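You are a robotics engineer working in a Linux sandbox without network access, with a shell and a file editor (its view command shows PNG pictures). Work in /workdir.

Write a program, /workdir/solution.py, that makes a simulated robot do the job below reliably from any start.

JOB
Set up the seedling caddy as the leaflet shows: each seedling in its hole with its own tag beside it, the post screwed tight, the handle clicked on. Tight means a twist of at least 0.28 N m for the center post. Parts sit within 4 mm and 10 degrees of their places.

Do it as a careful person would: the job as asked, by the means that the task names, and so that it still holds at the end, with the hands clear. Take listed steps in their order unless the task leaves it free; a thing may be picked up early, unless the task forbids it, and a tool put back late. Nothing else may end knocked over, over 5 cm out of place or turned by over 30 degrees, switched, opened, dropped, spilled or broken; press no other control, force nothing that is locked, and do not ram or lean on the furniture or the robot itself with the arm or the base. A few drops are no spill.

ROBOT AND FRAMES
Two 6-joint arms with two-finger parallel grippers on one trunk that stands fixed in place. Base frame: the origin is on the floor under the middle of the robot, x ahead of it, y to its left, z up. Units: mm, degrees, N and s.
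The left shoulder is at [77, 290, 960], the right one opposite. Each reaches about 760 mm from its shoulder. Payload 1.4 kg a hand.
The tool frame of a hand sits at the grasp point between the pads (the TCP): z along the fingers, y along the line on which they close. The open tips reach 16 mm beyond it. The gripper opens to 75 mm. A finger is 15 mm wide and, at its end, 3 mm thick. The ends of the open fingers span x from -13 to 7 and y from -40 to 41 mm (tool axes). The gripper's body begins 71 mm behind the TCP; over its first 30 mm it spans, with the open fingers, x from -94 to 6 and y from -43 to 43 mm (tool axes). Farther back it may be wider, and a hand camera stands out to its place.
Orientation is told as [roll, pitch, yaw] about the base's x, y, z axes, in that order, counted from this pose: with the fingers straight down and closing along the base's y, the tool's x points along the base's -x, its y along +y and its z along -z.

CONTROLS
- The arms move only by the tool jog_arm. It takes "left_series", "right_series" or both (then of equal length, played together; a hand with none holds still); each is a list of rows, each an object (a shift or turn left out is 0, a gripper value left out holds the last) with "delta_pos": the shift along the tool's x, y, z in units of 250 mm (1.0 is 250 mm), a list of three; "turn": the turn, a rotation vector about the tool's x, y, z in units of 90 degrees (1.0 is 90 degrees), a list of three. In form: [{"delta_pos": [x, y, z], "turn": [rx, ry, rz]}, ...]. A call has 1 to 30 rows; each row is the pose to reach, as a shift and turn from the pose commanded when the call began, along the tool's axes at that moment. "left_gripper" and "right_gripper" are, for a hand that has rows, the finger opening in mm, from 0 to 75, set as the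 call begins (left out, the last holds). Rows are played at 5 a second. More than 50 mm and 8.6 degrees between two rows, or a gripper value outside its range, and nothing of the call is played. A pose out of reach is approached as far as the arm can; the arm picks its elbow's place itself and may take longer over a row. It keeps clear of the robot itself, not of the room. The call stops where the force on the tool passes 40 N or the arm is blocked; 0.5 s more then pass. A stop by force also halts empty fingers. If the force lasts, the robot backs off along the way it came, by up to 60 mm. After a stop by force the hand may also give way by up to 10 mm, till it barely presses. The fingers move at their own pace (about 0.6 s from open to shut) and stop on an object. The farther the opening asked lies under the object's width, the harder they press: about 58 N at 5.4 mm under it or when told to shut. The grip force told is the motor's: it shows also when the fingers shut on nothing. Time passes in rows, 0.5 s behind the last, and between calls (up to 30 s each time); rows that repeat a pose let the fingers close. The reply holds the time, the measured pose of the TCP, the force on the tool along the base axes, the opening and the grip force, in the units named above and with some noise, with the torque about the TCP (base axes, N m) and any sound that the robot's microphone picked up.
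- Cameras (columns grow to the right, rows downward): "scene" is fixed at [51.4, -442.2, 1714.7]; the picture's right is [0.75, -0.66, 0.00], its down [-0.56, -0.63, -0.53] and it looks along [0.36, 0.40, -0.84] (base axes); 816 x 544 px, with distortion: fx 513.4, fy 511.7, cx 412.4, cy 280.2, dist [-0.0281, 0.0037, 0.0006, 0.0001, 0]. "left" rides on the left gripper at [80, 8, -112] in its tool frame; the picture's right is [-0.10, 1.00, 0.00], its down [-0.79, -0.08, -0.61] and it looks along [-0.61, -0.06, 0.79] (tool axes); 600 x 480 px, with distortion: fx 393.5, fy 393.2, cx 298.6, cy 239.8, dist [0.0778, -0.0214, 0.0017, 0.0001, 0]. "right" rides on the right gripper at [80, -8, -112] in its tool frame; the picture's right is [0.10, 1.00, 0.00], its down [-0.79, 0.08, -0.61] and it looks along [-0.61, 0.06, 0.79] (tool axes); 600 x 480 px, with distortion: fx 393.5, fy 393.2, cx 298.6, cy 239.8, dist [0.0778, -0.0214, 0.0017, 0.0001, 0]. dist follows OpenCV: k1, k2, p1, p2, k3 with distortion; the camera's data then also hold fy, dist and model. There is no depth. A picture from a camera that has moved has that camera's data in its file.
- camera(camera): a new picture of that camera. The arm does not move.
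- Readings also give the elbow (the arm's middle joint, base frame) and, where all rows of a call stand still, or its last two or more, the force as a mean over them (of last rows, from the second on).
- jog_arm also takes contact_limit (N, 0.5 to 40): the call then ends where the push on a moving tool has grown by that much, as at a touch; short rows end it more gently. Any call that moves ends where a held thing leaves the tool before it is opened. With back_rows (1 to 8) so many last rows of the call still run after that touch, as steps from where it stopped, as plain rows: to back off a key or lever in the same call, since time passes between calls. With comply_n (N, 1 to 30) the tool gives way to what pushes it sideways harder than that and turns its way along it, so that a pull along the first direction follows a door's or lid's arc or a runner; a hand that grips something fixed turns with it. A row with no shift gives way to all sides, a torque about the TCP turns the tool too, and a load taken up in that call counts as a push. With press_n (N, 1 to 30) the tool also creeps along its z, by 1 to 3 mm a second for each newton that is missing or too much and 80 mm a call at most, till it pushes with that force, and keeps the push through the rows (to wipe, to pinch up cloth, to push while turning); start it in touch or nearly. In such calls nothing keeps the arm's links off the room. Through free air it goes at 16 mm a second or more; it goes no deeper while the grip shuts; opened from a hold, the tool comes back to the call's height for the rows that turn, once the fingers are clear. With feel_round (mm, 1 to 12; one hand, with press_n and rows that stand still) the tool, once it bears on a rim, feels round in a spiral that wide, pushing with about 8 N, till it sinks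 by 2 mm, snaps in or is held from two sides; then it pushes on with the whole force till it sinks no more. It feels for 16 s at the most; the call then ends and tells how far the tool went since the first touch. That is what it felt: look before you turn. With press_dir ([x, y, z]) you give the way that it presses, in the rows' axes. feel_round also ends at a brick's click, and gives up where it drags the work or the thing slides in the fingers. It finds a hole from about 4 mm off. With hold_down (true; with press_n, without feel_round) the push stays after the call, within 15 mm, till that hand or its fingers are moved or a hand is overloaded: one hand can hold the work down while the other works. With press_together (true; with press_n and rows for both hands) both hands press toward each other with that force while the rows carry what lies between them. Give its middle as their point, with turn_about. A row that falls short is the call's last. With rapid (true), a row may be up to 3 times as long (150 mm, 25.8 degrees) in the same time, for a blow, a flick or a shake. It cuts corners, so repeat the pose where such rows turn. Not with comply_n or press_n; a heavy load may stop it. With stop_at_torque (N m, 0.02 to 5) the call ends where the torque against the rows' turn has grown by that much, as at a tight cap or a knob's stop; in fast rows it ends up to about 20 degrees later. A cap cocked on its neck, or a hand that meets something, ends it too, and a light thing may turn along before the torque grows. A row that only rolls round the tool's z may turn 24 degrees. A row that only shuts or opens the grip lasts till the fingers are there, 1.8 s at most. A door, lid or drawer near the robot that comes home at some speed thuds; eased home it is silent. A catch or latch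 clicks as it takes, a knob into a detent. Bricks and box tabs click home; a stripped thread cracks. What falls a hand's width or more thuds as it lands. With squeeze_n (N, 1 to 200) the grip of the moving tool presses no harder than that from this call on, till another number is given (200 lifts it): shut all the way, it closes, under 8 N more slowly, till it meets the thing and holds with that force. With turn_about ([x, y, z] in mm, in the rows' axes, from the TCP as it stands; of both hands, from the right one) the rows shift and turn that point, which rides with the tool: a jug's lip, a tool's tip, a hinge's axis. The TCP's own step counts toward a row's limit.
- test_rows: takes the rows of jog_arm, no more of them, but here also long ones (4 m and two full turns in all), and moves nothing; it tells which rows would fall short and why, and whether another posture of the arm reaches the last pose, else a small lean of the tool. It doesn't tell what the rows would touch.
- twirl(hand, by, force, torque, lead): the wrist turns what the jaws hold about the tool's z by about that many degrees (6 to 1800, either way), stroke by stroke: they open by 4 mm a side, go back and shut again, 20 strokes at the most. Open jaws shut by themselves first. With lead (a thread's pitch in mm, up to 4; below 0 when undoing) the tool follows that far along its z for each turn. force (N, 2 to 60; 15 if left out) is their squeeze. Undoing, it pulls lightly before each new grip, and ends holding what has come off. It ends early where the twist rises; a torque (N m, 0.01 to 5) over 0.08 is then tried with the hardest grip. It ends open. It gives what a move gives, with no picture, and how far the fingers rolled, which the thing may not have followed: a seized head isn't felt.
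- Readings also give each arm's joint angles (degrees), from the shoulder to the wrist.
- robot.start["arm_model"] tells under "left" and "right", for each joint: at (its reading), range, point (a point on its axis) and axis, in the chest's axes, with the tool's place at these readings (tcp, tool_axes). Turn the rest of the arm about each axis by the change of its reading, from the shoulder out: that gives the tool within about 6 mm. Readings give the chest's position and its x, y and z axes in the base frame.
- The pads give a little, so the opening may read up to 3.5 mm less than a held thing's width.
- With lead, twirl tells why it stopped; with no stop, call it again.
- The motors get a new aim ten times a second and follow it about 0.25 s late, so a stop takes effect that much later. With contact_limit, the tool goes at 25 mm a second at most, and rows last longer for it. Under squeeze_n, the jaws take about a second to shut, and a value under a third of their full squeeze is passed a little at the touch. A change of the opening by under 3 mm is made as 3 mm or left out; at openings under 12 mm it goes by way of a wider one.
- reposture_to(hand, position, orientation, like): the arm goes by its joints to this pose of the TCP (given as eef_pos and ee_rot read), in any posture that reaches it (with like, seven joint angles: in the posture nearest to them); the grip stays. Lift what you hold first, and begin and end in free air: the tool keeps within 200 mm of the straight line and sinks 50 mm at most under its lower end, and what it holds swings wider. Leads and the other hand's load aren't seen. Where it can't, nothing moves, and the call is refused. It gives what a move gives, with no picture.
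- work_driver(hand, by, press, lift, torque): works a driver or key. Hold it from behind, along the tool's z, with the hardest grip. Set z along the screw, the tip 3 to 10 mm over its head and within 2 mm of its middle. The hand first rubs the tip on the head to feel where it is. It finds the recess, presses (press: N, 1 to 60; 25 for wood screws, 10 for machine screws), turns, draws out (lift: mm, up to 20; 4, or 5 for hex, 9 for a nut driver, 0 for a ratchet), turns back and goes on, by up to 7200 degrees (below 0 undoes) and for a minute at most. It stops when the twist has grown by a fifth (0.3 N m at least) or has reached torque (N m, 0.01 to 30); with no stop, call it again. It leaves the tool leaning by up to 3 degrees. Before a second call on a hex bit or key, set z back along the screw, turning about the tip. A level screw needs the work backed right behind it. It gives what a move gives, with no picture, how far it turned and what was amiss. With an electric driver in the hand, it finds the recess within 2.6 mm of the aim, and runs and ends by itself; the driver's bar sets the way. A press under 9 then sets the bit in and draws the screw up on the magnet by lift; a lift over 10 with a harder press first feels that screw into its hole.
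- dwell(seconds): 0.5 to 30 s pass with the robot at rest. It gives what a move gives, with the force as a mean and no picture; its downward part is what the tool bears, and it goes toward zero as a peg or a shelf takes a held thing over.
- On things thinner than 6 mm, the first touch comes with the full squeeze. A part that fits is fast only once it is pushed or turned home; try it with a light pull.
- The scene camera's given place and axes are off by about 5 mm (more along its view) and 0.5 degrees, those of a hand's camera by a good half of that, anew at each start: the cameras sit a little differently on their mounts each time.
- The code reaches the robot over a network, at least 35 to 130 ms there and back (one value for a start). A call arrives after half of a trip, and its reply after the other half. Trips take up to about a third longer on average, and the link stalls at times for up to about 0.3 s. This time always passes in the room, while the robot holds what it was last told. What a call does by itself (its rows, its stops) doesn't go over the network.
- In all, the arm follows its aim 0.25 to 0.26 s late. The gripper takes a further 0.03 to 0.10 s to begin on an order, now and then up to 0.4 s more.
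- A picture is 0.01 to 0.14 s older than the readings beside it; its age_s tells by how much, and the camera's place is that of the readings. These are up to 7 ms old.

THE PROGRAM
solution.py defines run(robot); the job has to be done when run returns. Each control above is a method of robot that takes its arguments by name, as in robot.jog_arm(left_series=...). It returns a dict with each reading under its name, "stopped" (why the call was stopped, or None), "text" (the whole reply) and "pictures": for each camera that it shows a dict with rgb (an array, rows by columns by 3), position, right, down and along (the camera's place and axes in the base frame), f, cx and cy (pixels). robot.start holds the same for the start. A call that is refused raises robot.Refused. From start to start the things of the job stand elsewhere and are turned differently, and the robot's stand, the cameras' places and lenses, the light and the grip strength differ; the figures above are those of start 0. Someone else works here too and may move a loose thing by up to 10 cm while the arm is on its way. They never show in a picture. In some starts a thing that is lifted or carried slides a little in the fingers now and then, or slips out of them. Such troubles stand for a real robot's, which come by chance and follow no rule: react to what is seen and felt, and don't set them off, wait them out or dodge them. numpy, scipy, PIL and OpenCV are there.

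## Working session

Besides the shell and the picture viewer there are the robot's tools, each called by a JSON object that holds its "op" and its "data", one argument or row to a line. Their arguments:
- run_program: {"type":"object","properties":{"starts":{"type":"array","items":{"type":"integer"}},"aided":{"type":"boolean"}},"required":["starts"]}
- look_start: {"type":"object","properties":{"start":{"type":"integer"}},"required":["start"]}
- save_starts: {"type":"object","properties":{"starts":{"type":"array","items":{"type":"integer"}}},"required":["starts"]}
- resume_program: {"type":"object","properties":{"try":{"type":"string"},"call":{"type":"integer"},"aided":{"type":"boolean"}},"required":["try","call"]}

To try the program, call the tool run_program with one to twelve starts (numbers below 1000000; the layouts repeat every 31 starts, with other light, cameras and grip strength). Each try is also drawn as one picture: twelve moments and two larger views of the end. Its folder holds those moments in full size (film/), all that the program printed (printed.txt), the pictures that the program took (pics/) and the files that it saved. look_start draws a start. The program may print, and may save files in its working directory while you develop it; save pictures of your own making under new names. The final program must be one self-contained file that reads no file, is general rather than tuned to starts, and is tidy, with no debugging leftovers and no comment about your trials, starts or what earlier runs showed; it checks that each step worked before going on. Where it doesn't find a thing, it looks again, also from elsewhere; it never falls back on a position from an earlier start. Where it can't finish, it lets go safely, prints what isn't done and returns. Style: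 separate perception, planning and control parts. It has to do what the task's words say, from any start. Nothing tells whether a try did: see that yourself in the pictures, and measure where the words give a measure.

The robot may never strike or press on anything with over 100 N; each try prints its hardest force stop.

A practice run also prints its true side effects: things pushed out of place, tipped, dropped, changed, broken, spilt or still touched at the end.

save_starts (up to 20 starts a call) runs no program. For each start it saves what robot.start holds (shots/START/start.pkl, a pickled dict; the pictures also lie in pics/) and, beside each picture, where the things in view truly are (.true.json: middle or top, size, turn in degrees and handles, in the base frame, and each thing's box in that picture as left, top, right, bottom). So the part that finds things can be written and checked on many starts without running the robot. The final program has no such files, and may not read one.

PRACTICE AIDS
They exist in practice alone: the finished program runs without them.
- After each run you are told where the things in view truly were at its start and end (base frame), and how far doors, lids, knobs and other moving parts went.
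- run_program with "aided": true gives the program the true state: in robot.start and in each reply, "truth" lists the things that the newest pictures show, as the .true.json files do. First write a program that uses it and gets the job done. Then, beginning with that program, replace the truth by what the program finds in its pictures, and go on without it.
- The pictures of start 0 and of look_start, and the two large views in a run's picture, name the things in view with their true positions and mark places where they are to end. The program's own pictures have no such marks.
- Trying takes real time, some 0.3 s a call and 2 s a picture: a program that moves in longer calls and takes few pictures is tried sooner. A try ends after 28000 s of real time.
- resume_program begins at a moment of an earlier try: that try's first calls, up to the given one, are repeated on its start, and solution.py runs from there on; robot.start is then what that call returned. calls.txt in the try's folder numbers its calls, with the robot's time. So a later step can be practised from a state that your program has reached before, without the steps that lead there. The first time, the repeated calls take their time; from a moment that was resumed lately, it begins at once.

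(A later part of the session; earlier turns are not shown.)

```bash
cd /workdir/dev && sed -n 300,520p src/60_control*; cat src/70_job*
```

```text
        arm.settle(shifted(start, shift + rise * Z), 1.5)
        arm.slide(shifted(start, shift))
        self.world.move_caddy(pose((arm.tool - start)[:3, 3] * (1, 1, 0)))
        self.let_go(plan)

    def hover(self, height):
        """The tool pose that holds the thing so high over its goal."""
        return shifted(self.world.caddy @ self.plan.goal, height * Z) @ inverse(self.held.in_tool)

    def offset(self):
        """Where the held thing is, counted from its goal."""
        return (self.arm.tool @ self.held.in_tool - self.world.caddy @ self.plan.goal)[:3, 3]

    def has_slid(self):
        change = change_between(self.plan.grasp, inverse(self.held.in_tool))
        return length(change[:3]) > 6 or length(change[3:]) > 6

    def carry_over(self, berth):
        """Brings the held thing over its goal, and plans anew if it has slid in the fingers."""
        for _ in range(4):
            if not self.grips(self.held.shape):
                raise Trouble(f"the {self.held.name} has slipped out")
            if self.plan is None or self.has_slid():
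                self.plan = None
                self.plan = self.transfer(self.held, berth)
            self.go(self.hover(self.plan.berth.depth + 20))
            self.look()
            if self.world.base.doubted:
                raise Trouble("the caddy is not where it was")
            if not self.has_slid() and length(self.offset()[:2]) < 25:
                return
        raise Trouble(f"the {self.held.name} keeps sliding")

    def enter(self):
        """Pecks round the mouth of a berth till the held thing goes in."""
        arm, shape, depth = self.arm, self.held.shape, self.plan.berth.depth
        arm.slide(self.hover(depth + 6))
        if shape.needs_spotter:
            self.call_spotter()
        if self.spotter_out:
            self.check()
            tell(self.held, "spotted"); print("     hover", self.offset() - depth * Z)
        arm.settle(self.hover(depth + 6), 0.7 * shape.leeway, self.held.in_tool[:3, 3])
        misses, aim = [], np.zeros(3)
        for count in range(1, 25):
            arm.slide(shifted(self.hover(depth - 9), aim), step=4.5)
            print("     peck", aim[:2], self.offset() - depth * Z, arm.reading("contact_force"))
            beside = self.spotter_out and self.check() and length(self.offset()[:2]) > 4
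            if self.spotter_out: tell(self.held, "spotted"); print("     seen", self.offset() - depth * Z)
            if self.offset()[2] < depth - min(4.5, 0.55 * depth) and not beside:
                return
            misses.append(self.offset())
            up = shifted(self.hover(depth + 11), aim)
            if beside:
                up = shifted(arm.tool, (depth + 11 - self.offset()[2]) * Z)
            aim = aim + np.clip(0.7 * (likeliest_spot(misses, shape.leeway) - misses[-1]) * (1, 1, 0), -2 * shape.leeway, 2 * shape.leeway)
            aim = np.clip(aim, -7 * shape.leeway, 7 * shape.leeway)
            arm.slide(up, shifted(self.hover(depth + 11), aim))
            if count % shape.pecks_per_look == 0:
                self.world.touch_caddy(0.5)
                self.check()
            if self.has_slid():
                raise Trouble(f"the {self.held.name} has slid in the fingers")
        raise Trouble(f"the {self.held.name} does not go in")

    def lower(self):
        """Lowers the held thing till it bears. If it is stuck on the way it is not let go, unless that keeps happening."""
        arm = self.arm
        arm.slide(self.hover(-3))
        joints = arm.readings_for(self.hover(-3))
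        arm.shake(joints + arm.effort(joints, carry(self.hover(0), self.held.in_tool[:3, 3]), 1.5), np.linspace(1, 0.5, 4))
        print("     down", self.offset(), arm.reading("contact_force"))
        if length(self.offset()) > 6.5:
            self.check()
            print("     down again", self.offset()); tell(self.held)
            if length(self.offset()) > 6.5 and self.refusals < 2:
                self.refusals += 1
                raise Trouble(f"the {self.held.name} does not go down into its place")

    def set_down(self, berth):
        self.carry_over(berth)
        thing, plan = self.held, self.plan
        if plan.berth.depth:
            self.enter()
        self.lower()
        self.world.put(thing, self.world.caddy @ plan.goal, spread_of((2, 2, 1.5), (2, 2, 3)))
        self.let_go(plan)
        if self.spotter_out:
            self.check()
        self.dismiss_spotter()

    def lay_aside(self):
        """Sets the held thing down wherever that is easiest."""
        thing, side = self.held, self.arm.side
        berths = [self.source, *Errand(self.planner, thing, self.source, side).stopovers()]
        plans = [Errand(self.planner, thing, berth, side).search([], NEVER) for berth in berths]
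        self.plan = min(filter(None, plans), key=lambda plan: plan.cost, default=None)
        self.set_down(self.plan.berth if self.plan else self.source)

    def recover(self):
        """After a trouble: notes a lost thing, and gets the hand clear."""
        arm, thing = self.arm, self.held
        if not arm.command_known:
            arm.reset_command()
        arm.relax()
        if thing and thing.held and not self.grips(thing.shape):
            below = (*carry(arm.tool @ thing.in_tool, thing.shape.centre)[:2], BOARD_TOP)
            self.world.put(thing, shifted(thing.shape.resting(thing.shape.rests[0].tilt, 0.0), below), ASKEW)
        if not (thing and thing.held):
            self.held = None
            arm.set_fingers(max(arm.opening + 12, 30))
        if self.world.base:
            self.world.touch_caddy(2)
        self.dismiss_spotter()
        self.withdraw([self.held])

    def withdraw(self, without):
        self.arm.slide(self.planner.escape(self.arm.side, self.arm.tool, self.skin, without))


class Fitter(Worker):
    """Also screws the post and presses the handle on."""
    TWIST_STOP, TWIST, TWIST_SQUEEZE, HOLD_DOWN, MOST_TURNS = 0.45, 0.55, 42.0, 9.0, 8
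    PUSHES = (12, 18, 24, 29, 34)

    def screw(self, post):
        """Turns the post stroke by stroke till it is tight."""
        side, grasps = self.planner.sweep(post)
        span = self.planner.SWEEP_STEP * (len(grasps) - 1)
        self.use(side)
        middle = shifted(grasps[len(grasps) // 2], post.frame[:3, 3])
        self.go(self.planner.escape(side, middle, hand_skin(side, POST.opening), [post]), POST.opening)
        self.look()
        self.arm.slide(self.post_axis(post) @ grasps[len(grasps) // 2])
        for _ in range(int(self.MOST_TURNS * 360 / span)):
            self.arm.follow([self.arc(self.post_axis(post), grasps[0], 0, 7)])
            self.look()
            tell(post, "stroke")
            tight = self.stroke(self.post_axis(post), grasps[0], span)
            self.world.touch_caddy(1.5)
            if tight:
                self.withdraw([post])
                self.look()
                return
        raise Trouble("the post does not get tight")

    def post_axis(self, post):
        if not self.world.just_saw(post):
            raise Trouble("the post is not seen on the stud")
        height = np.clip(carry(inverse(self.world.caddy), post.frame[:3, 3])[2], POST_SEAT, POST_SEAT + THREAD)
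        return pose(carry(self.world.caddy, height * Z))

    def swing(self, grasp):
        """How far the hand has come round, clockwise from a grasp."""
        return wrapped(heading(grasp[:3, 1]) - heading(self.arm.tool[:3, 1]) - 90) + 90

    def arc(self, axis, grasp, end, step):
        angles = np.linspace(self.swing(grasp), end, int(abs(end - self.swing(grasp)) / step) + 2)
        return self.arm.readings_for(axis @ pose(axes=rot(Z, -angles)) @ grasp)

    def stroke(self, axis, grasp, span):
        """Grips, turns and lets go. Returns whether the post is tight."""
        arm, tight = self.arm, False

        def twist(end, step, **options):
            """Turns while pushing down, which keeps the caddy from turning along. Returns the twist at the end."""
            joints = self.arc(axis, grasp, min(end, span), step)
            push = arm.effort(joints, carry(axis, POST_GRIP * Z), self.HOLD_DOWN)
            arm.follow([joints], push, **options)
            print("     twist", self.swing(grasp), arm.reading("torque"), arm.reading("contact_force"), arm.opening)
            return arm.reading("torque")[2]

        if length((arm.tool - axis @ grasp)[:3, 3]) > 6:
            arm.slide(axis @ grasp)
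        arm.settle(axis @ grasp, 2.0)
        arm.set_fingers(0, self.TWIST_SQUEEZE)
        if not self.grips(POST):
            raise Trouble("the fingers missed the post")
        for _ in range(30):
            if tight or self.swing(grasp) > span - 8:
                break
            felt = twist(self.swing(grasp) + 5, 2.5)
            tight = felt > self.TWIST
            if felt < self.TWIST / 2:
                twist(span, self.planner.SWEEP_STEP, stop_at_torque=self.TWIST_STOP)
        arm.relax()
        arm.set_fingers(POST.opening)
        return tight

    def press(self, handle):
        """Pushes on the handle with the shut fingertips, harder and harder till it clicks."""
        side, tool = self.planner.push(carry(handle.frame, HANDLE_TOP * Z), [handle])
        on_handle = inverse(pose(carry(handle.frame, HANDLE_TOP * Z))) @ tool
        self.use(side)
        arm = self.arm
        self.go(shifted(tool, LIFT * Z), 40)
        self.look()
        if not self.world.just_saw(handle):
            raise Trouble("the handle is not seen on the post")
        top = carry(self.world.caddy @ HANDLE_LOOSE.poses[0], HANDLE_TOP * Z)
        tool = shifted(on_handle, top)
        arm.set_fingers(0, 20)
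        arm.slide(shifted(tool, 4 * Z))
        arm.settle(shifted(tool, 4 * Z), 1.5, FINGERTIP * Z)
        joints = arm.readings_for(shifted(tool, -2 * Z))
        for push in self.PUSHES:
            arm.lean(joints + arm.effort(joints, top, push))
            print("     push", push, off(arm, tool, FINGERTIP * Z), arm.reading("contact_force"))
            if self.clicked:
                break
        arm.relax()
        self.world.touch_caddy(1.5)
        arm.slide(shifted(tool, LIFT * Z))
        arm.set_fingers(40)
        self.look()

    @property
    def clicked(self):
        return any(sound in arm.sounds for arm in self.arms.values() for sound in ("snap", "click"))


# ---------------------------------------------------------------------------------------------------
# The job
# ---------------------------------------------------------------------------------------------------

class Job(Fitter):
    TRIES = 8
    FAR, PULL = 530.0, 45.0
    SPOTS = {1: ((30, 320), (-140, 270)), -1: ((50, -260), (70, -420), (-130, -230), (-130, -320))}
    HAUNTS = {TAG: ((-130, -230), (-130, -320)), CUP: ((50, -260), (70, -420), (60, -540), (-50, -330)),
              PLATE: ((30, 320),), POST: ((-140, 270), (-60, 400)), HANDLE: ((-140, 270), (-200, 370), (-60, 450))}
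    SLANTS = (Z - 0.7 * X, Z - 0.4 * X + 0.5 * Y, Z - 0.4 * X - 0.5 * Y, Z)

    def __init__(self, robot):
        super().__init__(robot)
        self.mishaps = (Trouble, robot.Refused)
        self.tours_in_vain = 0

    def survey(self):
        """Finds the tray, calibrates each arm on it, and looks over each arm's side of the bench."""
        for side in (1, -1):
            self.arm = self.arms[side]
            self.park()
        for x, y in ((480, 80), (480, -80), (480, 240), (400, 80), (600, 80)):
            if not self.world.base:
                self.view(np.array([x, y, BOARD_TOP]), 430, [])
        if not self.world.base:
            raise Trouble("the tray is not in sight")
        for side in (-1, 1):
            self.use(side)
            earlier = []
            for distance in (380, 300, 340, 290):
                self.view(carry(self.world.caddy, 30 * Z), distance, earlier, [self.world.base])
            self.world.calibration.copy_landmark(TRAY, BENCH)
            for spot in self.SPOTS[side]:
                self.view(carry(self.world.bench, (*spot, 20)), 320, [], self.world.things, self.SLANTS[0])

    def unclear(self):
        return [thing for thing in self.world.things if thing.doubted or thing.shape.kind_colours and not thing.kind]

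    def tour(self):
        """Spots and slants for a search: first where the missing things are mostly kept, then all over the bench."""
        if self.tours_in_vain >= 2:
            return
        for slant in self.SLANTS[1:]:
            for shape, spots in self.HAUNTS.items():
                yield from ((spot, slant) for spot in spots if self.world.lacks(shape))
        for slant in self.SLANTS[::3]:
            for y in range(-540, 460, 165):
                yield from (((x, y), slant) for x in ((-160, 0, 130) if y % 2 else (130, 0, -160)))
        self.tours_in_vain += 1

    def take_stock(self):
        """Looks again till each thing is known: first where an unclear one was, then elsewhere."""
        world, eyes, tour = self.world, {}, self.tour()
        slants = collections.defaultdict(lambda: list(self.SLANTS))
        while self.unclear() or any(map(world.lacks, STOCK)):
            thing = next((thing for thing in self.unclear() if slants[thing]), None)
            if thing:
                distance = 230 if thing not in eyes and not thing.is_landmark else 330
                self.view(thing.middle, distance, eyes.setdefault(thing, []), [thing], slants[thing].pop(0))
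                continue
            spot, slant = next(tour, (None, None))
            if spot is None:
                missing = [shape.name for shape in STOCK if world.lacks(shape)] or ["kind of a seedling or tag"]
                raise Trouble(f"the {missing[0]} is not to be seen")
            self.view(carry(world.bench, (*spot, 20)), 340, [], world.things, slant)

    def choose(self, berth):
        """The thing for a berth: one that is on the caddy already, or else of twins the left one for the left berth."""
        world = self.world
        twins = [other for other in CUP_BERTHS + TAG_BERTHS if other.name == berth.name and other is not berth]
        things = [thing for thing in world.all(berth.shape) if thing.kind == berth.kind]
        for twin in twins:
            gaps = [twin.miss(world.caddy, thing.frame)[0] for thing in things]
            if min(gaps, default=NEVER) < 20:
                things.pop(np.argmin(gaps))
        if not things:
            for thing in world.all(berth.shape):
                thing.votes *= thing.settled
            raise Trouble(f"no {berth.name} is left")
        leftward = np.sign(sum(berth.poses[0, 1, 3] - twin.poses[0, 1, 3] for twin in twins))
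        return max(things, key=lambda thing: (berth.miss(world.caddy, thing.frame)[0] < 20,
                                              world.over_caddy(thing.middle), leftward * thing.middle[1]))

    def fill(self, berth):
        """Carries the right thing, by stopovers if need be, till it is seen in the berth."""
        if self.held and (self.plan is None or berth is PLATE_BERTH):
            self.lay_aside()
        for _ in range(6):
            self.take_stock()
            if not self.held:
                thing = self.choose(berth)
                thing.settled = berth.holds(self.world.caddy, thing)
                if thing.settled:
                    return thing
                if berth is PLATE_BERTH and not self.world.over_caddy(thing.middle):
                    self.preview(thing, berth)
                self.take(thing, berth)
            self.set_down(berth)
        raise Trouble(f"the {berth.name} does not sit in its place")

    def lay_plate(self):
        self.fill(PLATE_BERTH)
        self.world.cover()

    def draw_near(self):
        """Slides a far caddy nearer, so that the hand gets to the far sockets without touching the plants."""
        self.take_stock()
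        if self.world.caddy[0, 3] > self.FAR:
            shift = self.planner.free_shift((self.world.bench - self.world.caddy)[:3, 3] * (1, 1, 0) - self.PULL * X)
            self.drag(self.world.base, shift, 0)

    def fit_post(self):
        self.take_stock()
        if not self.world.one(POST).settled:
            self.fill(POST_LOOSE)
        post = self.world.one(POST)
        self.screw(post)
        if not POST_BERTH.holds(self.world.caddy, post):
            raise Trouble("the post is not down on the plate")

    def put_back(self):
        """Slides the caddy back to where it stood."""
        for _ in range(2):
            self.take_stock()
            shift = self.planner.free_shift((self.world.bench - self.world.caddy)[:3, 3] * (1, 1, 0))
            if length(shift) > 4:
                self.drag(self.world.one(POST), shift, 8)

    def fit_handle(self):
        self.press(self.fill(HANDLE_LOOSE))
        if not self.clicked:
            raise Trouble("the handle has not clicked")

    def inspect(self):
        """Looks at the caddy afresh, and mends what is out of place."""
        world, earlier = self.world, []
        for thing in world.all(CUP) + world.all(TAG):
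            thing.doubted, thing.settled = True, False
        for slant in self.SLANTS[:3]:
            self.view(carry(world.caddy, 60 * Z), 300, earlier, world.things, slant)
        for berth in CUP_BERTHS + TAG_BERTHS:
            self.fill(berth)
        for berth in (POST_BERTH, HANDLE_BERTH):
            if not berth.holds(world.caddy, world.one(berth.shape)):
                raise Trouble(f"the {berth.name} does not sit in its place")

    def clear_hands(self):
        if self.held:
            self.lay_aside()
        self.park()

    def persist(self, step):
        """Tries a step again after each trouble. Returns whether it got done."""
        for attempt in range(self.TRIES):
            try:
                if attempt:
                    self.recover()
                step()
                return True
            except self.mishaps as trouble:
                print(f"Trouble: {trouble}")
        return False

    def steps(self):
        """The steps in the leaflet's order, each with its name."""
        return [("find the parts", self.survey), ("lay the plate on the tray", self.lay_plate),
                ("bring the caddy within reach", self.draw_near),
                *((f"set a {berth.name}", functools.partial(self.fill, berth)) for berth in CUP_BERTHS + TAG_BERTHS),
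                ("screw the post tight", self.fit_post), ("put the caddy where it stood", self.put_back),
                ("click the handle on", self.fit_handle), ("check the caddy", self.inspect)]

    def work(self):
        left = self.steps()
        while left and self.persist(left[0][1]):
            left.pop(0)
        if not self.persist(self.clear_hands):
            left.append(("take the hand away", None))
        print("Not done: " + "; ".join(name for name, _ in left) if left else "The caddy is set up.")


def run(robot):
    Job(robot).work()
```

```bash
cd /workdir/dev && cat src/40_perception* src/45_calibration*
```

```text
# ---------------------------------------------------------------------------------------------------
# Perception: colours give a thing's rough pose, its edges the exact one
# ---------------------------------------------------------------------------------------------------

RAIL_ROW = 368
EDGE_NOISE, COMMON_NOISE = 0.9, 0.7
EDGE_ON = 0.25  # a thin thing that shows less of its face cannot be measured
THINNING = 0.5  # pixels by which blur eats into a dark, vivid thing


def step_up(values, edge, width=0.08):
    return np.clip(0.5 + (values - edge) / (2 * width), 0, 1)


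def colour_share(colour, rgb):
    """How much (0 to 1) pixels look like a colour, whatever the light."""
    if colour == "tag":
        return np.maximum.reduce([colour_share(name, rgb) for name in TAG.kind_colours])
    if colour == "leaf":
        return np.maximum.reduce([colour_share(name, rgb) for name in CUP.kind_colours])
    if colour == "vivid":
        return np.maximum.reduce([colour_share(name, rgb) for name in ("tag", "leaf", "red")])
    red, green, blue = np.moveaxis(np.log(np.maximum(rgb, 0) + 6), -1, 0)
    over_red, over_green = green - red, blue - green
    if colour == "green":
        return step_up(over_red, 0.11, 0.06) * step_up(-over_green, 0.05)
    if colour == "sage":
        return step_up(over_red, 0.11, 0.06) * step_up(-over_green, 0.05) * step_up(over_green, -0.72)
    if colour == "lime":
        return step_up(over_red, -0.02, 0.04) * step_up(-over_green, 0.72)
    if colour == "yellow":
        return step_up(over_red, -0.55) * step_up(-over_red, 0.02, 0.04) * step_up(-over_green, 0.95, 0.15)
    if colour == "blue":
        return step_up(over_red + over_green, -0.05, 0.3) * step_up(over_green, -0.25) * step_up(-red, -5.1) * step_up(over_red, -0.15)
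    if colour == "purple":
        return step_up(-over_red, 0.27) * step_up(over_green, -0.08)
    return step_up(-over_red, 0.72) * step_up(-over_green, -0.1)


def is_edge_of(colour, inner, outer):
    """Whether the colours just inside and just outside suit an edge of a face of this colour."""
    if colour == "pale":
        return (inner[..., 2] > 1.07 * outer[..., 2] + 2) & (colour_share("vivid", inner) < 0.5)
    if colour == "shaded":
        return length(inner - outer) > 0.08 * length(inner) + 3
    if colour == "finger":
        return (outer.sum(-1) > 1.3 * inner.sum(-1)) & (inner.max(-1) < 125)
    if colour == "rim":
        return (inner[..., 1] > 1.07 * outer[..., 1]) & (colour_share("green", inner) > 0.5)
    if colour == "steel":
        return is_edge_of("green", outer, inner)
    if colour == "green":
        inside, outside = ((side[..., 1] + 6) / (np.maximum(side[..., 0], 0) + 6) for side in (inner, outer))
        return (inside > 1.02) & (inside > 1.12 * outside) & (outside < 1.15)
    inside = colour_share(colour, inner)
    return (inside > 0.45) & (colour_share(colour, outer) < inside - 0.4)


class View:
    """A hand camera's picture without its distortion, and the pose from which it was taken."""

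    def __init__(self, picture):
        self.lens = np.array([[picture["f"], 0, picture["cx"]], [0, picture["fy"], picture["cy"]], [0, 0, 1]])
        self.size = np.array(picture["rgb"].shape[1::-1])
        columns, rows = cv2.initUndistortRectifyMap(self.lens, np.array(picture["dist"], float), None, self.lens,
                                                    tuple(self.size), cv2.CV_32FC1)
        flat = cv2.remap(picture["rgb"].astype(np.float32), columns, rows, cv2.INTER_LANCZOS4,
                         borderMode=cv2.BORDER_REPLICATE)
        self.rgb = cv2.GaussianBlur(flat, (0, 0), 0.7)
        self.free = (columns > 2) & (columns < self.size[0] - 3) & (rows > 2) & (rows < RAIL_ROW)
        self.free[[0, 1, -1]] = self.free[:, [0, 1, -2, -1]] = False
        self.frame = np.eye(4)
        self.shares = {}

    @property
    def eye(self):
        return self.frame[:3, 3]

    def rays(self, points):
        return (points - self.eye) @ (self.frame[:3, :3] @ self.lens.T)

    def pixels(self, points):
        rays = self.rays(points)
        return np.where(rays[..., 2:] > 10, rays[..., :2] / np.maximum(rays[..., 2:], 10), -1e4)

    def pick(self, image, pixels):
        cells = np.clip(pixels + 0.5, 0, self.size - 1).astype(np.int32)
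        return image[cells[..., 1], cells[..., 0]]

    def shows(self, points):
        return self.pick(self.free, self.pixels(points))

    def covered(self, point_sets, margin=0):
        """The pixels within the outlines of convex sets of points."""
        mask = np.zeros(self.free.shape, np.uint8)
        for points in point_sets:
            pixels = self.pixels(points[self.rays(points)[:, 2] > 10])
            if len(pixels) > 2:
                cv2.fillConvexPoly(mask, cv2.convexHull(np.round(pixels * 8).astype(np.int32)), 1, shift=3)
        return cv2.dilate(mask, np.ones((2 * margin + 1,) * 2)) > 0

    def hide_fingers(self, tool, opening):
        self.free &= ~self.covered([carry(tool, corners) for solid in FINGER
                                    for corners in on_both_fingers(solid.corners, opening)], 3)

    def contrast(self):
        """The log of each pixel's blue against that of its surroundings."""
        blue, free = np.log(np.maximum(self.rgb[..., 2], 0) + 10), self.free.astype(np.float32)
        around = cv2.blur(cv2.blur(blue * free, (51, 51)), (51, 51))
        return blue - around / np.maximum(cv2.blur(cv2.blur(free, (51, 51)), (51, 51)), 1e-3)

    def share(self, colour):
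        if colour not in self.shares:
            if colour == "any":
                share = np.ones(self.free.shape)
            elif colour == "pale":
                share = step_up(self.contrast(), 0.02, 0.12) * (1 - self.share("vivid"))
            elif colour == "soil":
                share = step_up(-cv2.medianBlur(self.contrast(), 5), 0.2, 0.12)
                share = np.where(self.share("vivid") > 0.5, 0.4, share)
            else:
                share = colour_share(colour, self.rgb)
            self.shares[colour] = share.astype(np.float32)
        return self.shares[colour]


def blocked(eye, points, placed, beyond=False):
    """Which points lie behind one of the placed solids; with beyond, also those in front of one."""
    hit = np.zeros(len(points), bool)
    ways, distances = unit(points - eye), length(points - eye)
    for solid, frame in placed:
        near = np.flatnonzero(~hit & (length(np.cross(ways, carry(frame, solid.centre) - eye)) < solid.radius))
        if not near.size:
            continue
        heights = solid.planes[:, :3] @ carry(inverse(frame), eye) + solid.planes[:, 3] + (-0.6 if beyond else 0.3)
        rates = ways[near] @ frame[:3, :3] @ solid.planes[:, :3].T
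        crossings = -heights / np.where(np.abs(rates) < 1e-9, 1e-9, rates)
        enters = np.where(rates < 0, crossings, 0).max(1)
        leaves = np.where(rates >= 0, crossings, np.inf).min(1)
        hit[near] = (enters < leaves) & (beyond | (enters < distances[near] - 1))
    return hit


def perpendicular(vectors):
    return unit(np.stack([vectors[..., 1], -vectors[..., 0]], -1))


def outline_of(view, corners, spacing):
    """Points on the outline of a convex solid, and the outline's normals in the picture."""
    pixels = view.pixels(corners)
    if pixels.min() < -3000:
        return np.zeros((0, 3)), np.zeros((0, 2))
    order = cv2.convexHull(pixels.astype(np.float32), returnPoints=False)[:, 0]
    following = np.roll(order, -1)
    steps = pixels[following] - pixels[order]
    marks = np.concatenate([[0], np.cumsum(length(steps))])
    along = np.arange(spacing / 2, marks[-1], spacing)
    index = np.searchsorted(marks, along) - 1
    shares = ((along - marks[index]) / length(steps[index]))[:, None]
    return corners[order[index]] * (1 - shares) + corners[following[index]] * shares, perpendicular(steps[index])


def creases_of(view, creases, frame, own):
    """Points on the edges of a thing's level faces that it does not hide itself, and their normals."""
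    points, ways, up = carry(frame, creases[:, :3]), creases[:, 3:6] @ frame[:3, :3].T, frame[:3, 2]
    toward, pixels = unit(view.eye - points), view.pixels(points)
    normals = perpendicular(view.pixels(points + 0.1 * np.cross(up, ways)) - pixels)
    normals *= np.sign(np.sum(normals * (view.pixels(points + 0.1 * ways) - pixels), 1))[:, None]
    counts = (toward @ up > 0.2) & ((creases[:, 6] == 0) | (np.sum(toward * ways, 1) * creases[:, 6] > 0.03) & (up[2] > 0.6))
    counts &= ~blocked(view.eye, points + 0.3 * up, own)
    return points[counts], normals[counts]


def edges_of(view, shape, frame, placed):
    """The edges of a thing that should be in sight: points, their normals in the picture, and their colours."""
    own = [(solid, frame) for solid in shape.solids if not solid.soft]
    parts = [(*creases_of(view, creases, frame, own), colour) for colour, creases in shape.creases.items()]
    to_eye = view.eye - carry(frame, shape.centre)
    from_above = angle_between(to_eye, Z) < 60 and length(to_eye) > 175
    slim = shape.thin and abs(frame[:3, 0] @ unit(to_eye)) < 0.6
    for solid in shape.solids:
        shaded = solid.colour == "pale" and frame[2, 2] > 0.6
        if solid.colour and not solid.soft and not (shaded and from_above):
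            points, normals = outline_of(view, carry(frame, solid.corners), 2.5 if slim else 4.0)
            alike = [pair for pair in own + placed if pair[0] is not solid and solid.blends_with(pair[0])]
            free = ~blocked(view.eye, points, alike, beyond=True)
            parts.append((points[free], normals[free], "shaded" if shaded else solid.colour))
    points, normals = (np.vstack([part[column] for part in parts]) for column in (0, 1))
    colours = np.repeat([part[2] for part in parts], [len(part[0]) for part in parts])
    pixels = view.pixels(points)
    seen = view.pick(view.free, pixels + normals) & view.pick(view.free, pixels - 2 * normals)
    seen &= (colours != "pale") | (view.pick(view.share("vivid"), pixels - 2 * normals) < 0.5)
    if shape.thin:
        seen &= abs(frame[:3, 0] @ unit(to_eye)) > EDGE_ON
    seen[seen] = ~blocked(view.eye, points[seen], placed)
    return points[seen], normals[seen], colours[seen]


def finger_edges(view, tool, opening):
    counts = (14, 10, 1, 4, 16)
    runs = [np.linspace(start, end, count + 2)[1:-1] for start, end, count in zip(FINGER_EDGE, FINGER_EDGE[1:], counts)]
    ahead = np.vstack(runs) + 0.01 * np.repeat(np.diff(FINGER_EDGE, axis=0), counts, 0)
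    points, ahead = (carry(tool, on_both_fingers(row, opening).reshape(-1, 3)) for row in (np.vstack(runs), ahead))
    normals = perpendicular(view.pixels(ahead) - view.pixels(points)) * np.repeat([-1, 1], sum(counts))[:, None]
    seen = view.shows(points)
    return points[seen], normals[seen], np.full(seen.sum(), "finger")


def nearest_edges(view, pixels, normals, reach, colours):
    """How far along each normal a suitable edge lies, and whether there is one."""
    offsets = np.arange(-np.ceil(reach.max()) - 2.5, np.ceil(reach.max()) + 2.6, 0.5)
    lines = pixels[:, None] + offsets[:, None] * normals[:, None]
    profiles = sum(cv2.remap(view.rgb, (lines + aside * perpendicular(normals)[:, None]).astype(np.float32), None,
                             cv2.INTER_LINEAR, borderMode=cv2.BORDER_REPLICATE) for aside in (-1.2, 0, 1.2)) / 3
    inner, outer, offsets = profiles[:, 3:-5], profiles[:, 5:-3], offsets[5:-5]
    # The cross product of two colours is blind to shadows.
    by_brightness = np.isin(colours, ("pale", "shaded", "rim", "finger"))[:, None]
    slopes = np.where(by_brightness, length(inner - outer), length(np.cross(inner, outer)) / 25)
    before, here, after = slopes[:, :-2], slopes[:, 1:-1], slopes[:, 2:]
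    suitable = (here >= before) & (here > after) & (here > 2.5) & (np.abs(offsets) <= reach[:, None])
    suitable &= view.pick(view.free, lines[:, 5:-5])
    for colour in set(colours):
        peaks = suitable & (colours == colour)[:, None]
        suitable[peaks] = is_edge_of(colour, profiles[:, 1:-9][peaks], profiles[:, 9:-1][peaks])
    merits = suitable * np.sqrt(here) * np.exp(-0.5 * (offsets / (0.8 * reach[:, None] + 0.01)) ** 2)
    best = (np.arange(len(pixels)), merits.argmax(1))
    between = 0.25 * (before - after)[best] / np.minimum((before - 2 * here + after)[best], -1e-6)
    return offsets[best[1]] + np.clip(between, -0.25, 0.25), suitable[best]


@dataclass
class Fit:
    """A pose from edges, what the picture alone tells of it, and how many edge points were in sight and agreed."""
    frame: np.ndarray
    spread: np.ndarray
    information: np.ndarray
    pull: np.ndarray
    seen: int
    agreed: int

    @property
    def quality(self):
        return self.agreed / max(self.seen, 1)

    @property
    def holds(self):
        return self.agreed >= 16 and self.quality > 0.6


def fit_edges(view, edges, expected, spread, start, widest):
    """Moves a pose, within its expected spread, till the edges that `edges` gives for it meet those of the picture."""
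    frame, stiffness = expected if start is None else start, np.linalg.inv(spread)
    fit = Fit(expected, spread, np.zeros((6, 6)), np.zeros(6), 0, 0)
    for limit in [*np.geomspace(widest, 2, int(2.5 * np.log(widest))), 2]:
        points, normals, colours = edges(frame)
        if len(points) < 8:
            break
        pixels, arms = view.pixels(points), points - frame[:3, 3]
        slopes = np.column_stack([np.sum((view.pixels(points + 0.1 * way) - pixels) * normals, 1) * 10
                                  for way in (X, Y, Z)])
        slopes = np.hstack([slopes, np.radians(np.cross(arms, slopes))])
        reach = np.clip(3 * np.sqrt(np.einsum("ni,ij,nj->n", slopes, spread, slopes)), 2, limit)
        reach[colours == "rim"] *= limit < 7
        offsets, found = nearest_edges(view, pixels, normals, reach, colours)
        offsets += THINNING * np.isin(colours, ("tag", "red"))
        drift, move, gaps = change_between(expected, frame), np.zeros(6), offsets
        for scale in (limit / 2, limit / 3, max(limit / 5, 0.6)):
            weights = found / (1 + (gaps / scale) ** 2) / max(EDGE_NOISE, scale / 2) ** 2
            # All edges may lie a little too far in or out together, which must not be taken for nearness.
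            shares = weights / (weights.sum() + COMMON_NOISE ** -2)
            weighted = (slopes - shares @ slopes) * weights[:, None]
            information, pull = weighted.T @ slopes, weighted.T @ offsets
            move = np.linalg.solve(information + stiffness, pull - stiffness @ drift)
            gaps = offsets - slopes @ move
            gaps -= np.clip(shares @ gaps, -COMMON_NOISE, COMMON_NOISE)
        frame = nudged(frame, move)
        fit = Fit(frame, np.linalg.inv(information + stiffness), information, pull - information @ move, len(points),
                  int(np.sum(found & (np.abs(gaps) < 1.2))))
    return fit


def fit_shape(view, shape, placed, expected, spread, start=None, squash=np.eye(4)):
    return fit_edges(view, lambda frame: edges_of(view, shape, frame @ squash, placed), expected, spread, start,
                     {TRAY: 50, PLATE: 24}.get(shape, 12))


class Matcher:
    """Scores many poses of a shape by the colours at the places where its patches would show."""

    def __init__(self, view, explained=()):
        self.view, self.maps = view, {}
        self.open = view.free & ~view.covered(explained, 2)

    def votes(self, colour, points):
        if colour not in self.maps:
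            self.maps[colour] = cv2.blur((2 * self.view.share(colour) - 1) * self.open, (3, 3))
        return self.view.pick(self.maps[colour], self.view.pixels(points))

    def score(self, patches, frames):
        """From -1 to 1; what is out of sight counts nothing."""
        total, weight = 0.0, 0.0
        for patch in patches:
            points = carry(frames, patch.spots[:, :3])
            normals = patch.spots[:, 3:] @ np.swapaxes(frames[:, :3, :3], 1, 2)
            facing = np.sum(normals * unit(self.view.eye - frames[:, None, :3, 3]), -1)
            areas = np.maximum(facing, 0) + ~patch.spots[:, 3:].any(1)
            parts = [(patch.sign, points, areas)]
            if patch.rimmed:
                margin = 0.018 * length(self.view.eye - frames[:, None, :3, 3])[..., None]
                parts.append((-1, points + margin * normals, np.maximum(0.35 - np.abs(facing), 0)))
            for sign, places, shares in parts:
                mean = np.sum(self.votes(patch.colour, places) * shares, 1) / np.maximum(shares.sum(1), 0.5)
                total, weight = total + sign * patch.weight * mean, weight + patch.weight
        return total / weight

    def climb(self, patches, frame, spread, rounds=6):
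        """The best pose near a first guess, and its score."""
        random, root = np.random.default_rng(1), np.linalg.cholesky(spread)
        for scale in np.geomspace(1, 0.15, rounds):
            changes = np.vstack([np.zeros(6), scale * random.normal(size=(90, 6)) @ root.T])
            scores = self.score(patches, nudged(frame, changes))
            frame = nudged(frame, changes[np.argsort(-scores)[:5]].mean(0))
        return frame, self.score(patches, frame[None])[0]

    def search(self, shape, rest, places, count):
        """The best poses of a shape that rests on one of the places, well apart from each other."""
        round_from_above = rest.tilt == 0 and shape.period == 0
        yaws = np.zeros(1) if round_from_above else np.arange(0, 360 if rest.tilt else shape.period, 12.0)
        poses = shape.resting(rest.tilt, yaws)
        keys = carry(poses, np.array(rest.key, float))
        places = places[self.votes(rest.key_colour, places + keys[0, 2] * Z) > 0.2]
        if not len(places):
            return []
        poses[:, :2, 3] -= keys[:, :2]
        frames = (pose(places)[:, None] @ poses).reshape(-1, 4, 4)
        sparse = [Patch(p.colour, p.spots[::max(1, len(p.spots) // 60)], p.weight, p.sign, p.rimmed) for p in rest.patches]
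        scores = np.concatenate([self.score(sparse, frames[i:i + 2000]) for i in range(0, len(frames), 2000)])
        found, middles = [], carry(frames, shape.centre)
        while len(found) < count and scores.max() > 0.12:
            best = scores.argmax()
            found.append(self.climb(rest.patches, frames[best], spread_of((4, 4, 2), (2, 2, 7))))
            scores[(length(middles - middles[best]) < 0.7 * shape.radius) & (frames[:, :3, 2] @ frames[best, :3, 2] > 0)] = -1
        return found


def kind_votes(view, shape, frame, placed):
    """How much of each kind's colour shows on a tag or a plant."""
    points = carry(frame, shape.kind_spots)
    points = points[view.shows(points) & ~blocked(view.eye, points, placed)]
    votes = np.array([view.pick(view.share(colour), view.pixels(points)).sum() for colour in shape.kind_colours])
    return votes / len(shape.kind_spots)


@dataclass
class Stance:
    """An arm's joints as read and as commanded, and its opening."""
    side: int
    read: np.ndarray
    command: np.ndarray
    opening: float


class Calibration:
    """A Kalman filter over what the readings leave open.

    For each arm it holds the joints' offsets and their sag, the pose of the shoulder, the camera's seat, and a small
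    rest that fades as the hand moves on. The poses of the landmarks follow: bench, tray and plate.
    """
    PLAY = np.array([0.15, 0.01, 0.005, 0.03, 0.06, 0.03])
    ARM_MEAN = [0] * 6 + [0, 1.4, 0.3, 4.9, 7, 0] + [0, 0, -3.8, 0, -1, 0] + [0] * 12
    ARM_SPREAD = ([1, 1, 1, 3, 2, 2.5] + [0.01, 0.3, 0.2, 0.6, 1, 0.01] + [13, 4, 4, 0.15, 0.2, 0.01]
                  + [2.5, 2.5, 3, 0.2, 0.2, 0.2] + [0.35] * 3 + [0.08] * 3)
    OFFSET, SAG, SHOULDER, SEAT, REST = np.split(np.arange(30), 5)
    LANDMARKS = dict(zip((BENCH, TRAY, PLATE), np.split(np.arange(60, 78), 3)))
    FIT_SPREAD = spread_of(0.15, 0.06)

    def __init__(self):
        self.state = np.array(2 * self.ARM_MEAN + [0] * 18, float)
        self.spread = np.diag(np.square(2 * self.ARM_SPREAD + [1] * 18))
        self.origins = {}
        self.last_place = {1: np.zeros(3), -1: np.zeros(3)}

    def part(self, side, which, state=None):
        return (self.state if state is None else state)[..., which + 30 * (side < 0)]

    def stand(self, side, state=None):
        """How the whole arm is displaced."""
        return nudged(pose(shoulder(side)), self.part(side, self.SHOULDER, state)) @ pose(-shoulder(side))

    def joint_errors(self, side, joints, lag=0.0, state=None):
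        """True joint angles less their readings; lag is the reading less the command."""
        levers = joint_torques(side, joints, carry(tool_at(side, joints), np.array([-44.0, 0, -110])), -Z)
        sag = self.part(side, self.SAG, state) * levers
        return self.part(side, self.OFFSET, state) + sag + self.PLAY * np.tanh(lag / 0.15) + 0.04 * lag

    def tool(self, stance, state=None):
        joints = stance.read + self.joint_errors(stance.side, stance.read, stance.read - stance.command, state)
        return nudged(self.stand(stance.side, state) @ tool_at(stance.side, joints), self.part(stance.side, self.REST, state))

    def camera(self, stance, state=None):
        return self.tool(stance, state) @ nudged(camera_mount(stance.side), self.part(stance.side, self.SEAT, state))

    def readings_for(self, side, frames):
        """What the joints must read for the tool to be truly at these poses."""
        joints = joints_for(side, inverse(self.stand(side)) @ nudged(frames, -self.part(side, self.REST)))
        return joints - self.joint_errors(side, joints - self.part(side, self.OFFSET))

    def landmark(self, shape, state=None):
        return nudged(self.origins[shape], (self.state if state is None else state)[..., self.LANDMARKS[shape]])

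    def place_landmark(self, shape, frame, spread):
        """Forgets where a landmark was, and begins anew from this pose."""
        index = self.LANDMARKS[shape]
        self.origins[shape] = frame
        self.state[index] = self.spread[index] = self.spread[:, index] = 0
        self.spread[np.ix_(index, index)] = spread

    def copy_landmark(self, source, copy):
        old, new = self.LANDMARKS[source], self.LANDMARKS[copy]
        self.origins[copy], self.state[new] = self.origins[source], self.state[old]
        self.spread[new] = self.spread[old]
        self.spread[:, new] = self.spread[:, old]

    def loosen(self, shape, spread):
        """Allows for a landmark having been pushed."""
        self.spread[np.ix_(self.LANDMARKS[shape], self.LANDMARKS[shape])] += spread

    def arrive(self, stance):
        """Lets the rest fade by how far the hand has come since its last picture."""
        place = tool_at(stance.side, stance.read)[:3, 3]
        kept = np.exp(-(length(place - self.last_place[stance.side]) + 10) / 150)
        self.last_place[stance.side] = place
        rest = self.REST + 30 * (stance.side < 0)
        fade = np.ones(len(self.state))
        fade[rest] = kept
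        self.state, self.spread = self.state * fade, self.spread * np.outer(fade, fade)
        self.spread[np.ix_(rest, rest)] += (1 - kept ** 2) * np.diag(np.square(self.ARM_SPREAD[-6:]))

    def appearance(self, view, stance, landmark, state):
        """Where a landmark would seem to be from the view's assumed pose, and how that changes with the state."""
        states = state + 0.01 * np.vstack([np.zeros(len(state)), np.eye(len(state))])
        frames = view.frame @ inverse(self.camera(stance, states)) @ landmark(states)
        return frames[0], change_between(frames[0], frames[1:]).T / 0.01

    def expect(self, view, stance, landmark):
        """A landmark's pose and its spread, as the view should show it. Landmark maps a state to a pose."""
        frame, slopes = self.appearance(view, stance, landmark, self.state)
        return frame, slopes @ self.spread @ slopes.T + self.FIT_SPREAD

    def absorb(self, view, stance, landmark, fit):
        """Takes in a landmark's fit, and corrects the view's pose."""
        softening = np.linalg.inv(np.eye(6) + fit.information @ self.FIT_SPREAD)
        information, pull, state = softening @ fit.information, softening @ fit.pull, self.state
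        for _ in range(3):
            frame, slopes = self.appearance(view, stance, landmark, state)
            gap = change_between(fit.frame, frame) + slopes @ (self.state - state)
            gain = self.spread @ slopes.T @ np.linalg.inv(np.eye(6) + information @ slopes @ self.spread @ slopes.T)
            state = self.state + gain @ (pull - information @ gap)
        spread = self.spread - gain @ information @ slopes @ self.spread
        self.state, self.spread = state, (spread + spread.T) / 2
        view.frame = self.camera(stance)
```

```bash
cd /workdir/dev && cat dbg.py e1.py ed.py build.sh lg.sh res.sh e5.py; cat mock.py; nproc
```

```text
# ---- dev only ----
import pickle, time, io, base64, zlib, os
import builtins
def print(*a,**k):
    with open('log.txt','a') as f: builtins.print(*a,file=f)
np.set_printoptions(precision=2,suppress=True,linewidth=190)
SHAPES={s.name:s for s in (TRAY,PLATE,CUP,TAG,POST,HANDLE,BENCH,TRUNK)}
BERTHS=[PLATE_BERTH,*CUP_BERTHS,*TAG_BERTHS,POST_BERTH,HANDLE_BERTH,HANDLE_ANY_WAY,POST_LOOSE,HANDLE_LOOSE]
CLASSES={c.__name__:c for c in list(globals().values()) if isinstance(c,type) and c.__module__==__name__}
class DBG: robot=None;calls=0;truth=None;pics=0;t0=time.time();job=None;quiet=False;fits=[];log=[]
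class Pk(pickle.Pickler):
    def persistent_id(s,o):
        if isinstance(o,Shape): return ('s',o.name)
        if o is DBG.robot: return ('r',)
        if DBG.robot is not None and o is DBG.robot.Refused: return ('f',)
        if isinstance(o,type) and o.__name__ in CLASSES: return ('c',o.__name__)
        for i,b in enumerate(BERTHS):
            if o is b: return ('b',i)
class Up(pickle.Unpickler):
    def persistent_load(s,p): return (DBG.robot.Refused if DBG.robot else Trouble) if p[0]=='f' else SHAPES[p[1]] if p[0]=='s' else DBG.robot if p[0]=='r' else BERTHS[p[1]] if p[0]=='b' else CLASSES[p[1]]
def dumps(o):
    f=io.BytesIO();Pk(f).dump(o);return f.getvalue()
def mark(name,*extra):
    open('mark_%s.pkl'%name,'wb').write(dumps((DBG.calls,DBG.job,extra)));print('MARK',name,'call',DBG.calls)
def restore(robot,blob):
    DBG.robot=Spy(robot);DBG.calls,DBG.job,extra=Up(io.BytesIO(zlib.decompress(base64.b64decode(blob)))).load();return (DBG.job,*extra)
class Spy:
    def __init__(s,r): s.r=r;s.Refused=r.Refused;s.start={k:v for k,v in r.start.items() if k not in('pictures','truth')}
    def __getattr__(s,n):
        def f(**k):
            r=getattr(s.r,n)(**k);DBG.calls+=1;DBG.last=r
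            if n=='camera': DBG.truth=r.get('truth');DBG.pic=r['pictures'][k['camera']];return r
            DBG.clock=r.get('clock')
            snd={k:v for k,v in r.items() if not k.startswith(('left','right','chest','clock','text','stopped','pictures','truth','stops'))}
            if r.get('stopped') or snd: print('   !',DBG.calls,r.get('stopped'),snd)
            return {k:v for k,v in r.items() if k not in('pictures','truth')}
        return f
def true_err(w,t):
    T=DBG.truth or [];b=[x for x in T if 'board' in x['name']]
    if b: DBG.board=np.array(b[0]['centre'],float)
    c=[x for x in T if t.shape.name in x['name']]
    if not c or not hasattr(DBG,'board'): return ''
    m=carry(inverse(w.bench)@t.frame,{CUP:44*Z,PLATE:3.5*Z}.get(t.shape,t.shape.centre))
    o=np.array([DBG.board[0]+20,DBG.board[1],750]);x=min(c,key=lambda x:length(x['centre']-o-m))
    return 'true %s yaw %s tilt %s err %s'%(x['centre']-o,x.get('yaw'),x.get('tilt'),m-(x['centre']-o))
def tell(t,tag=''):
    w=DBG.job.world;f=inverse(w.bench)@t.frame
    print('  ',tag,t.name,'seen' if w.just_saw(t) else 'UNSEEN',f[:3,3],'yaw %.1f tilt %.1f'%(heading(f[:3,0]),t.tilt),true_err(w,t))
def overlay(w,v):
    im=np.clip(v.rgb,0,255).astype(np.uint8).copy();im=cv2.resize(im,None,fx=2,fy=2,interpolation=cv2.INTER_CUBIC)
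    for t in w.things:
        for u in v.pixels(edges_of(v,t.shape,t.frame,w.solids([t]))[0]): cv2.circle(im,tuple(np.round((u+.5)*2-.5).astype(int).tolist()),1,(0,255,255) if w.just_saw(t) else (255,0,0),-1)
    return im
_measure=Observer.measure
def measure(s,t,*a,**k):
    f=_measure(s,t,*a,**k);DBG.fits.append((t,f));return f
Observer.measure=measure
_observe=Observer.observe
def observe(s):
    w=s.world;DBG.fits=[];t0=time.time()
    if DBG.keep: open('obs_%03d.pkl'%(w.pictures+1),'wb').write(dumps((w,DBG.pic,s.stance,DBG.truth)))
    _observe(s)
    print(' pic %d c%d %s %.1fs'%(w.pictures,DBG.calls,'LR'[s.stance.side<0],time.time()-t0),len(w.things),''.join(t.shape.name[:2].title() for t in w.things if w.just_saw(t)),'|',' '.join('%s:%d/%d'%(t.shape.name[:2],f.agreed,f.seen) for t,f in DBG.fits if f.seen>12 and (f.quality<.7 or t.in_tool is not None or t.is_landmark)),'DOUBT '+','.join(t.name for t in w.things if t.doubted) if any(t.doubted for t in w.things) else '')
    cv2.imwrite('ov_%03d.jpg'%w.pictures,overlay(w,s.view)[:760,:,::-1],[1,85])
DBG.keep=True
Observer.observe=observe
def begin(robot):
    DBG.robot=Spy(robot);DBG.job=Job(DBG.robot);return DBG.job
def off(arm,tool,point=np.zeros(3)): return np.r_[carry(arm.tool,point)-carry(tool,point),change_between(tool,arm.tool)[3:]]

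def wrap(cls,name,after=None,before=None):
    f=getattr(cls,name)
    def g(s,*a,**k):
        if before: before(s,*a)
        r=f(s,*a,**k)
        if after: after(s,r,*a)
        return r
    setattr(cls,name,g)
def _plan(s,p,thing,berth):
    a=(thing.frame@p.grasp)[:3,2];b=(s.world.caddy@p.goal@p.grasp)[:3,2]
    print('PLAN t=%.0f'%DBG.clock,thing.name,'LR'[p.side<0],'cost %.1f tilt %.0f>%.0f az %.0f>%.0f'%(p.cost,angle_between(a,-Z),angle_between(b,-Z),heading(a),heading(b)),p.goal[:3,3],'' if p.berth is berth else 'STOPOVER');tell(thing,'before')
wrap(Worker,'approach',_plan)
wrap(Worker,'take',lambda s,r,t,b:(print('    width',s.arm.opening,s.arm.reading('finger_force'),change_between(inverse(s.plan.grasp),t.in_tool)),tell(t,'held')))
wrap(Worker,'set_down',lambda s,r,b:tell(DBG.carried,'after'),lambda s,b:setattr(DBG,'carried',s.held))
def go_on(j,first,last=99):
    w=j.world
    for i,(name,step) in list(enumerate(j.steps()))[first:last]:
        print('STEP',i,name,'t=%.0f'%getattr(DBG,'clock',0),'real %.0f'%(time.time()-DBG.t0))
        if not j.persist(step): print('FAILED',name);break
        if i==0:
            for t in w.things[1:]: tell(t)
        mark('s%d'%(i+1))
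    j.persist(j.clear_hands)
    if DBG.truth:
        for t in w.things[1:]: tell(t)
    print('END t=%.0f real %.0f'%(DBG.clock,time.time()-DBG.t0))
wrap(Worker,'drag',lambda s,r,t,shift,rise:(print('   dragged',shift),tell(s.world.base)))
def run(robot):
    j=begin(robot);go_on(j,0)
def sub(f,a,b):
    import glob
    f=glob.glob('/workdir/dev/src/%s*'%f)[0]
    s=open(f).read();assert s.count(a)==1,(f,a,s.count(a));open(f,'w').write(s.replace(a,b))
def between(f,a,b,new):
    import glob
    f=glob.glob('/workdir/dev/src/%s*'%f)[0]
    s=open(f).read();assert s.count(a)==1,(f,a,s.count(a));i=s.index(a);j=s.index(b,i+1) if b else len(s);open(f,'w').write(s[:i]+new+s[j:])
#!/bin/sh
# build.sh [extra files...]  -> /workdir/solution.py ; always refreshes dev/sol.py
cd /workdir/dev
cat src/*.py > sol.py
cat sol.py "$@" > ../solution.py
#!/bin/sh
# lg.sh RUN_START FIRSTSTEP [LASTSTEP] [pics]
f=$(ls /workdir/runs/$1*/log.txt 2>/dev/null || ls /workdir/runs/$1*/printed.txt)
awk -v a=$2 -v b=${3:-$2} '/^STEP/{p=($2>=a&&$2<=b)} p' $f | grep -v "^MARK" | { if [ -z "$4" ]; then grep -v "^ pic"; else cat; fi; } | sed 's/  */ /g' | uniq -c | sed 's/^ *1 //' | cut -c1-170
#!/bin/sh
# res.sh RUN MARK exp.py
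cd /workdir/dev
python3 - "$1" "$2" <<'P' > /tmp/blob.py
import sys,glob,zlib,base64
f=glob.glob('/workdir/runs/%s*/mark_%s.pkl'%(sys.argv[1],sys.argv[2]))[0]
print('BLOB=%r'%base64.b64encode(zlib.compress(open(f,'rb').read())).decode())
P
shift; shift
./build.sh dbg.py /tmp/blob.py "$@"
grep -h MARK /workdir/runs/*/printed.txt | tail -0
def run(robot):
    j,=restore(robot,BLOB);w=j.world
    w.stand_by(None);j.spotter_out=False;j.refusals=0
    go_on(j,9,16)
"""Control-flow smoke test: ideal arms, truth in place of pictures.  mock.py LAYOUT..."""
import sys,pickle,time,builtins
exec(open('/workdir/dev/sol.py').read())
src=open('/workdir/dev/t6.py').read().replace('from vis import *','');exec(src)
def tell(*a): pass
def off(*a): return 0
LOG=[]
def print(*a):
    if not str(a[0]).startswith(' '): LOG.append(' '.join(map(str,a)))
class Fake:
    class Refused(Exception): pass
    def __init__(s):
        s.T={'left':pose((300,134,967),FINGERS_DOWN),'right':pose((258,-472,1027),FINGERS_DOWN)};s.o={'left':75.,'right':75.};s.n=0;s.tw=0;s.job=None;s.heard=None;s.start=s.reply()
    def reply(s):
        r={'stopped':None,'heard':s.heard};s.heard=None
        for h,T in s.T.items():
            r[h+'_eef_pos']=list(T[:3,3]);r[h+'_ee_rot']=list(Rotation.from_matrix(T[:3,:3]@FINGERS_DOWN).as_euler('xyz',degrees=True))
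            r[h+'_grip_width']=s.o[h];r[h+'_torque']=[0,0,0.6*(s.tw>2)];r[h+'_contact_force']=[0,0,0];r[h+'_joint angles']=[0]*7
        return r
    def reposture_to(s,**k): return s.reply()
    def jog_arm(s,**k):
        s.n+=1
        for h in s.T:
            if h+'_series' in k:
                rows=k[h+'_series'];assert 1<=len(rows)<=30
                P=np.array([np.eye(4)]+[pose(np.array(r['delta_pos'])*250,turn(np.array(r['turn'])*90)) for r in rows]);c=change_between(P[:-1],P[1:])
                assert length(c[:,:3]).max()<50 and length(c[:,3:]).max()<8.6
                s.T[h]=s.T[h]@P[-1];s.tw+='stop_at_torque' in k
                if h+'_gripper' in k:
                    s.o[h]=k[h+'_gripper']
                    if s.o[h]==0:
                        tool=s.job.arm.tool;t=min(s.job.world.things[1:],key=lambda t:length(carry(t.frame,t.shape.grasps[:,:3,3])-tool[:3,3]).min());s.o[h]=t.shape.width-1
                        if k['squeeze_n']==20: s.heard='snap'
        return s.reply()
def look(s):
    w=s.world;w.pictures+=1
    if not w.things:
        t=truth_world(K);w.things=t.things
        for x in w.things[:2]+[t.one(PLATE)]: w.put(x,x.frame,np.eye(6))
    for t in w.things:
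        t.last_seen=w.pictures;t.doubted=False
        if t.held: t.frame=w.calibration.tool(w.bystander or s.arm.stance)@t.in_tool
        elif t.shape is POST and s.arm.robot.tw>2 and not t.frame[2,3]<799: t.frame=w.caddy@POST_BERTH.poses[0]
        elif t.shape is HANDLE and s.clicked: t.frame=w.caddy@HANDLE_BERTH.poses[0]
    return w.calibration.camera(s.arm.stance)[:3,3]
Worker.look=look
_cs=Worker.call_spotter
def cs(s):
    _cs(s)
    if s.spotter_out:
        d=s.world.calibration.camera(s.arms[-s.arm.side].stance)[:3,3]-s.held.frame[:3,3];LOG.append('(%d,%d,%d)'%(length(d),heading(d),90-angle_between(d,Z)))
    else: LOG.append('(no spotter)')
Worker.call_spotter=cs
_eff=Arm.effort
Arm.effort=lambda s,*a:0*_eff(s,*a)
Arm.FRICTION=Arm.FRICTION*0.05;Arm.DITHER=Arm.DITHER*0.01
if __name__=='__main__':
  for K in map(int,sys.argv[1:]):
    t0=time.time();r=Fake();r.job=Job(r);LOG.clear();r.job.work();builtins.print(K,r.n,'%.0fs'%(time.time()-t0),' '.join(LOG)[:420],flush=True)
2
```

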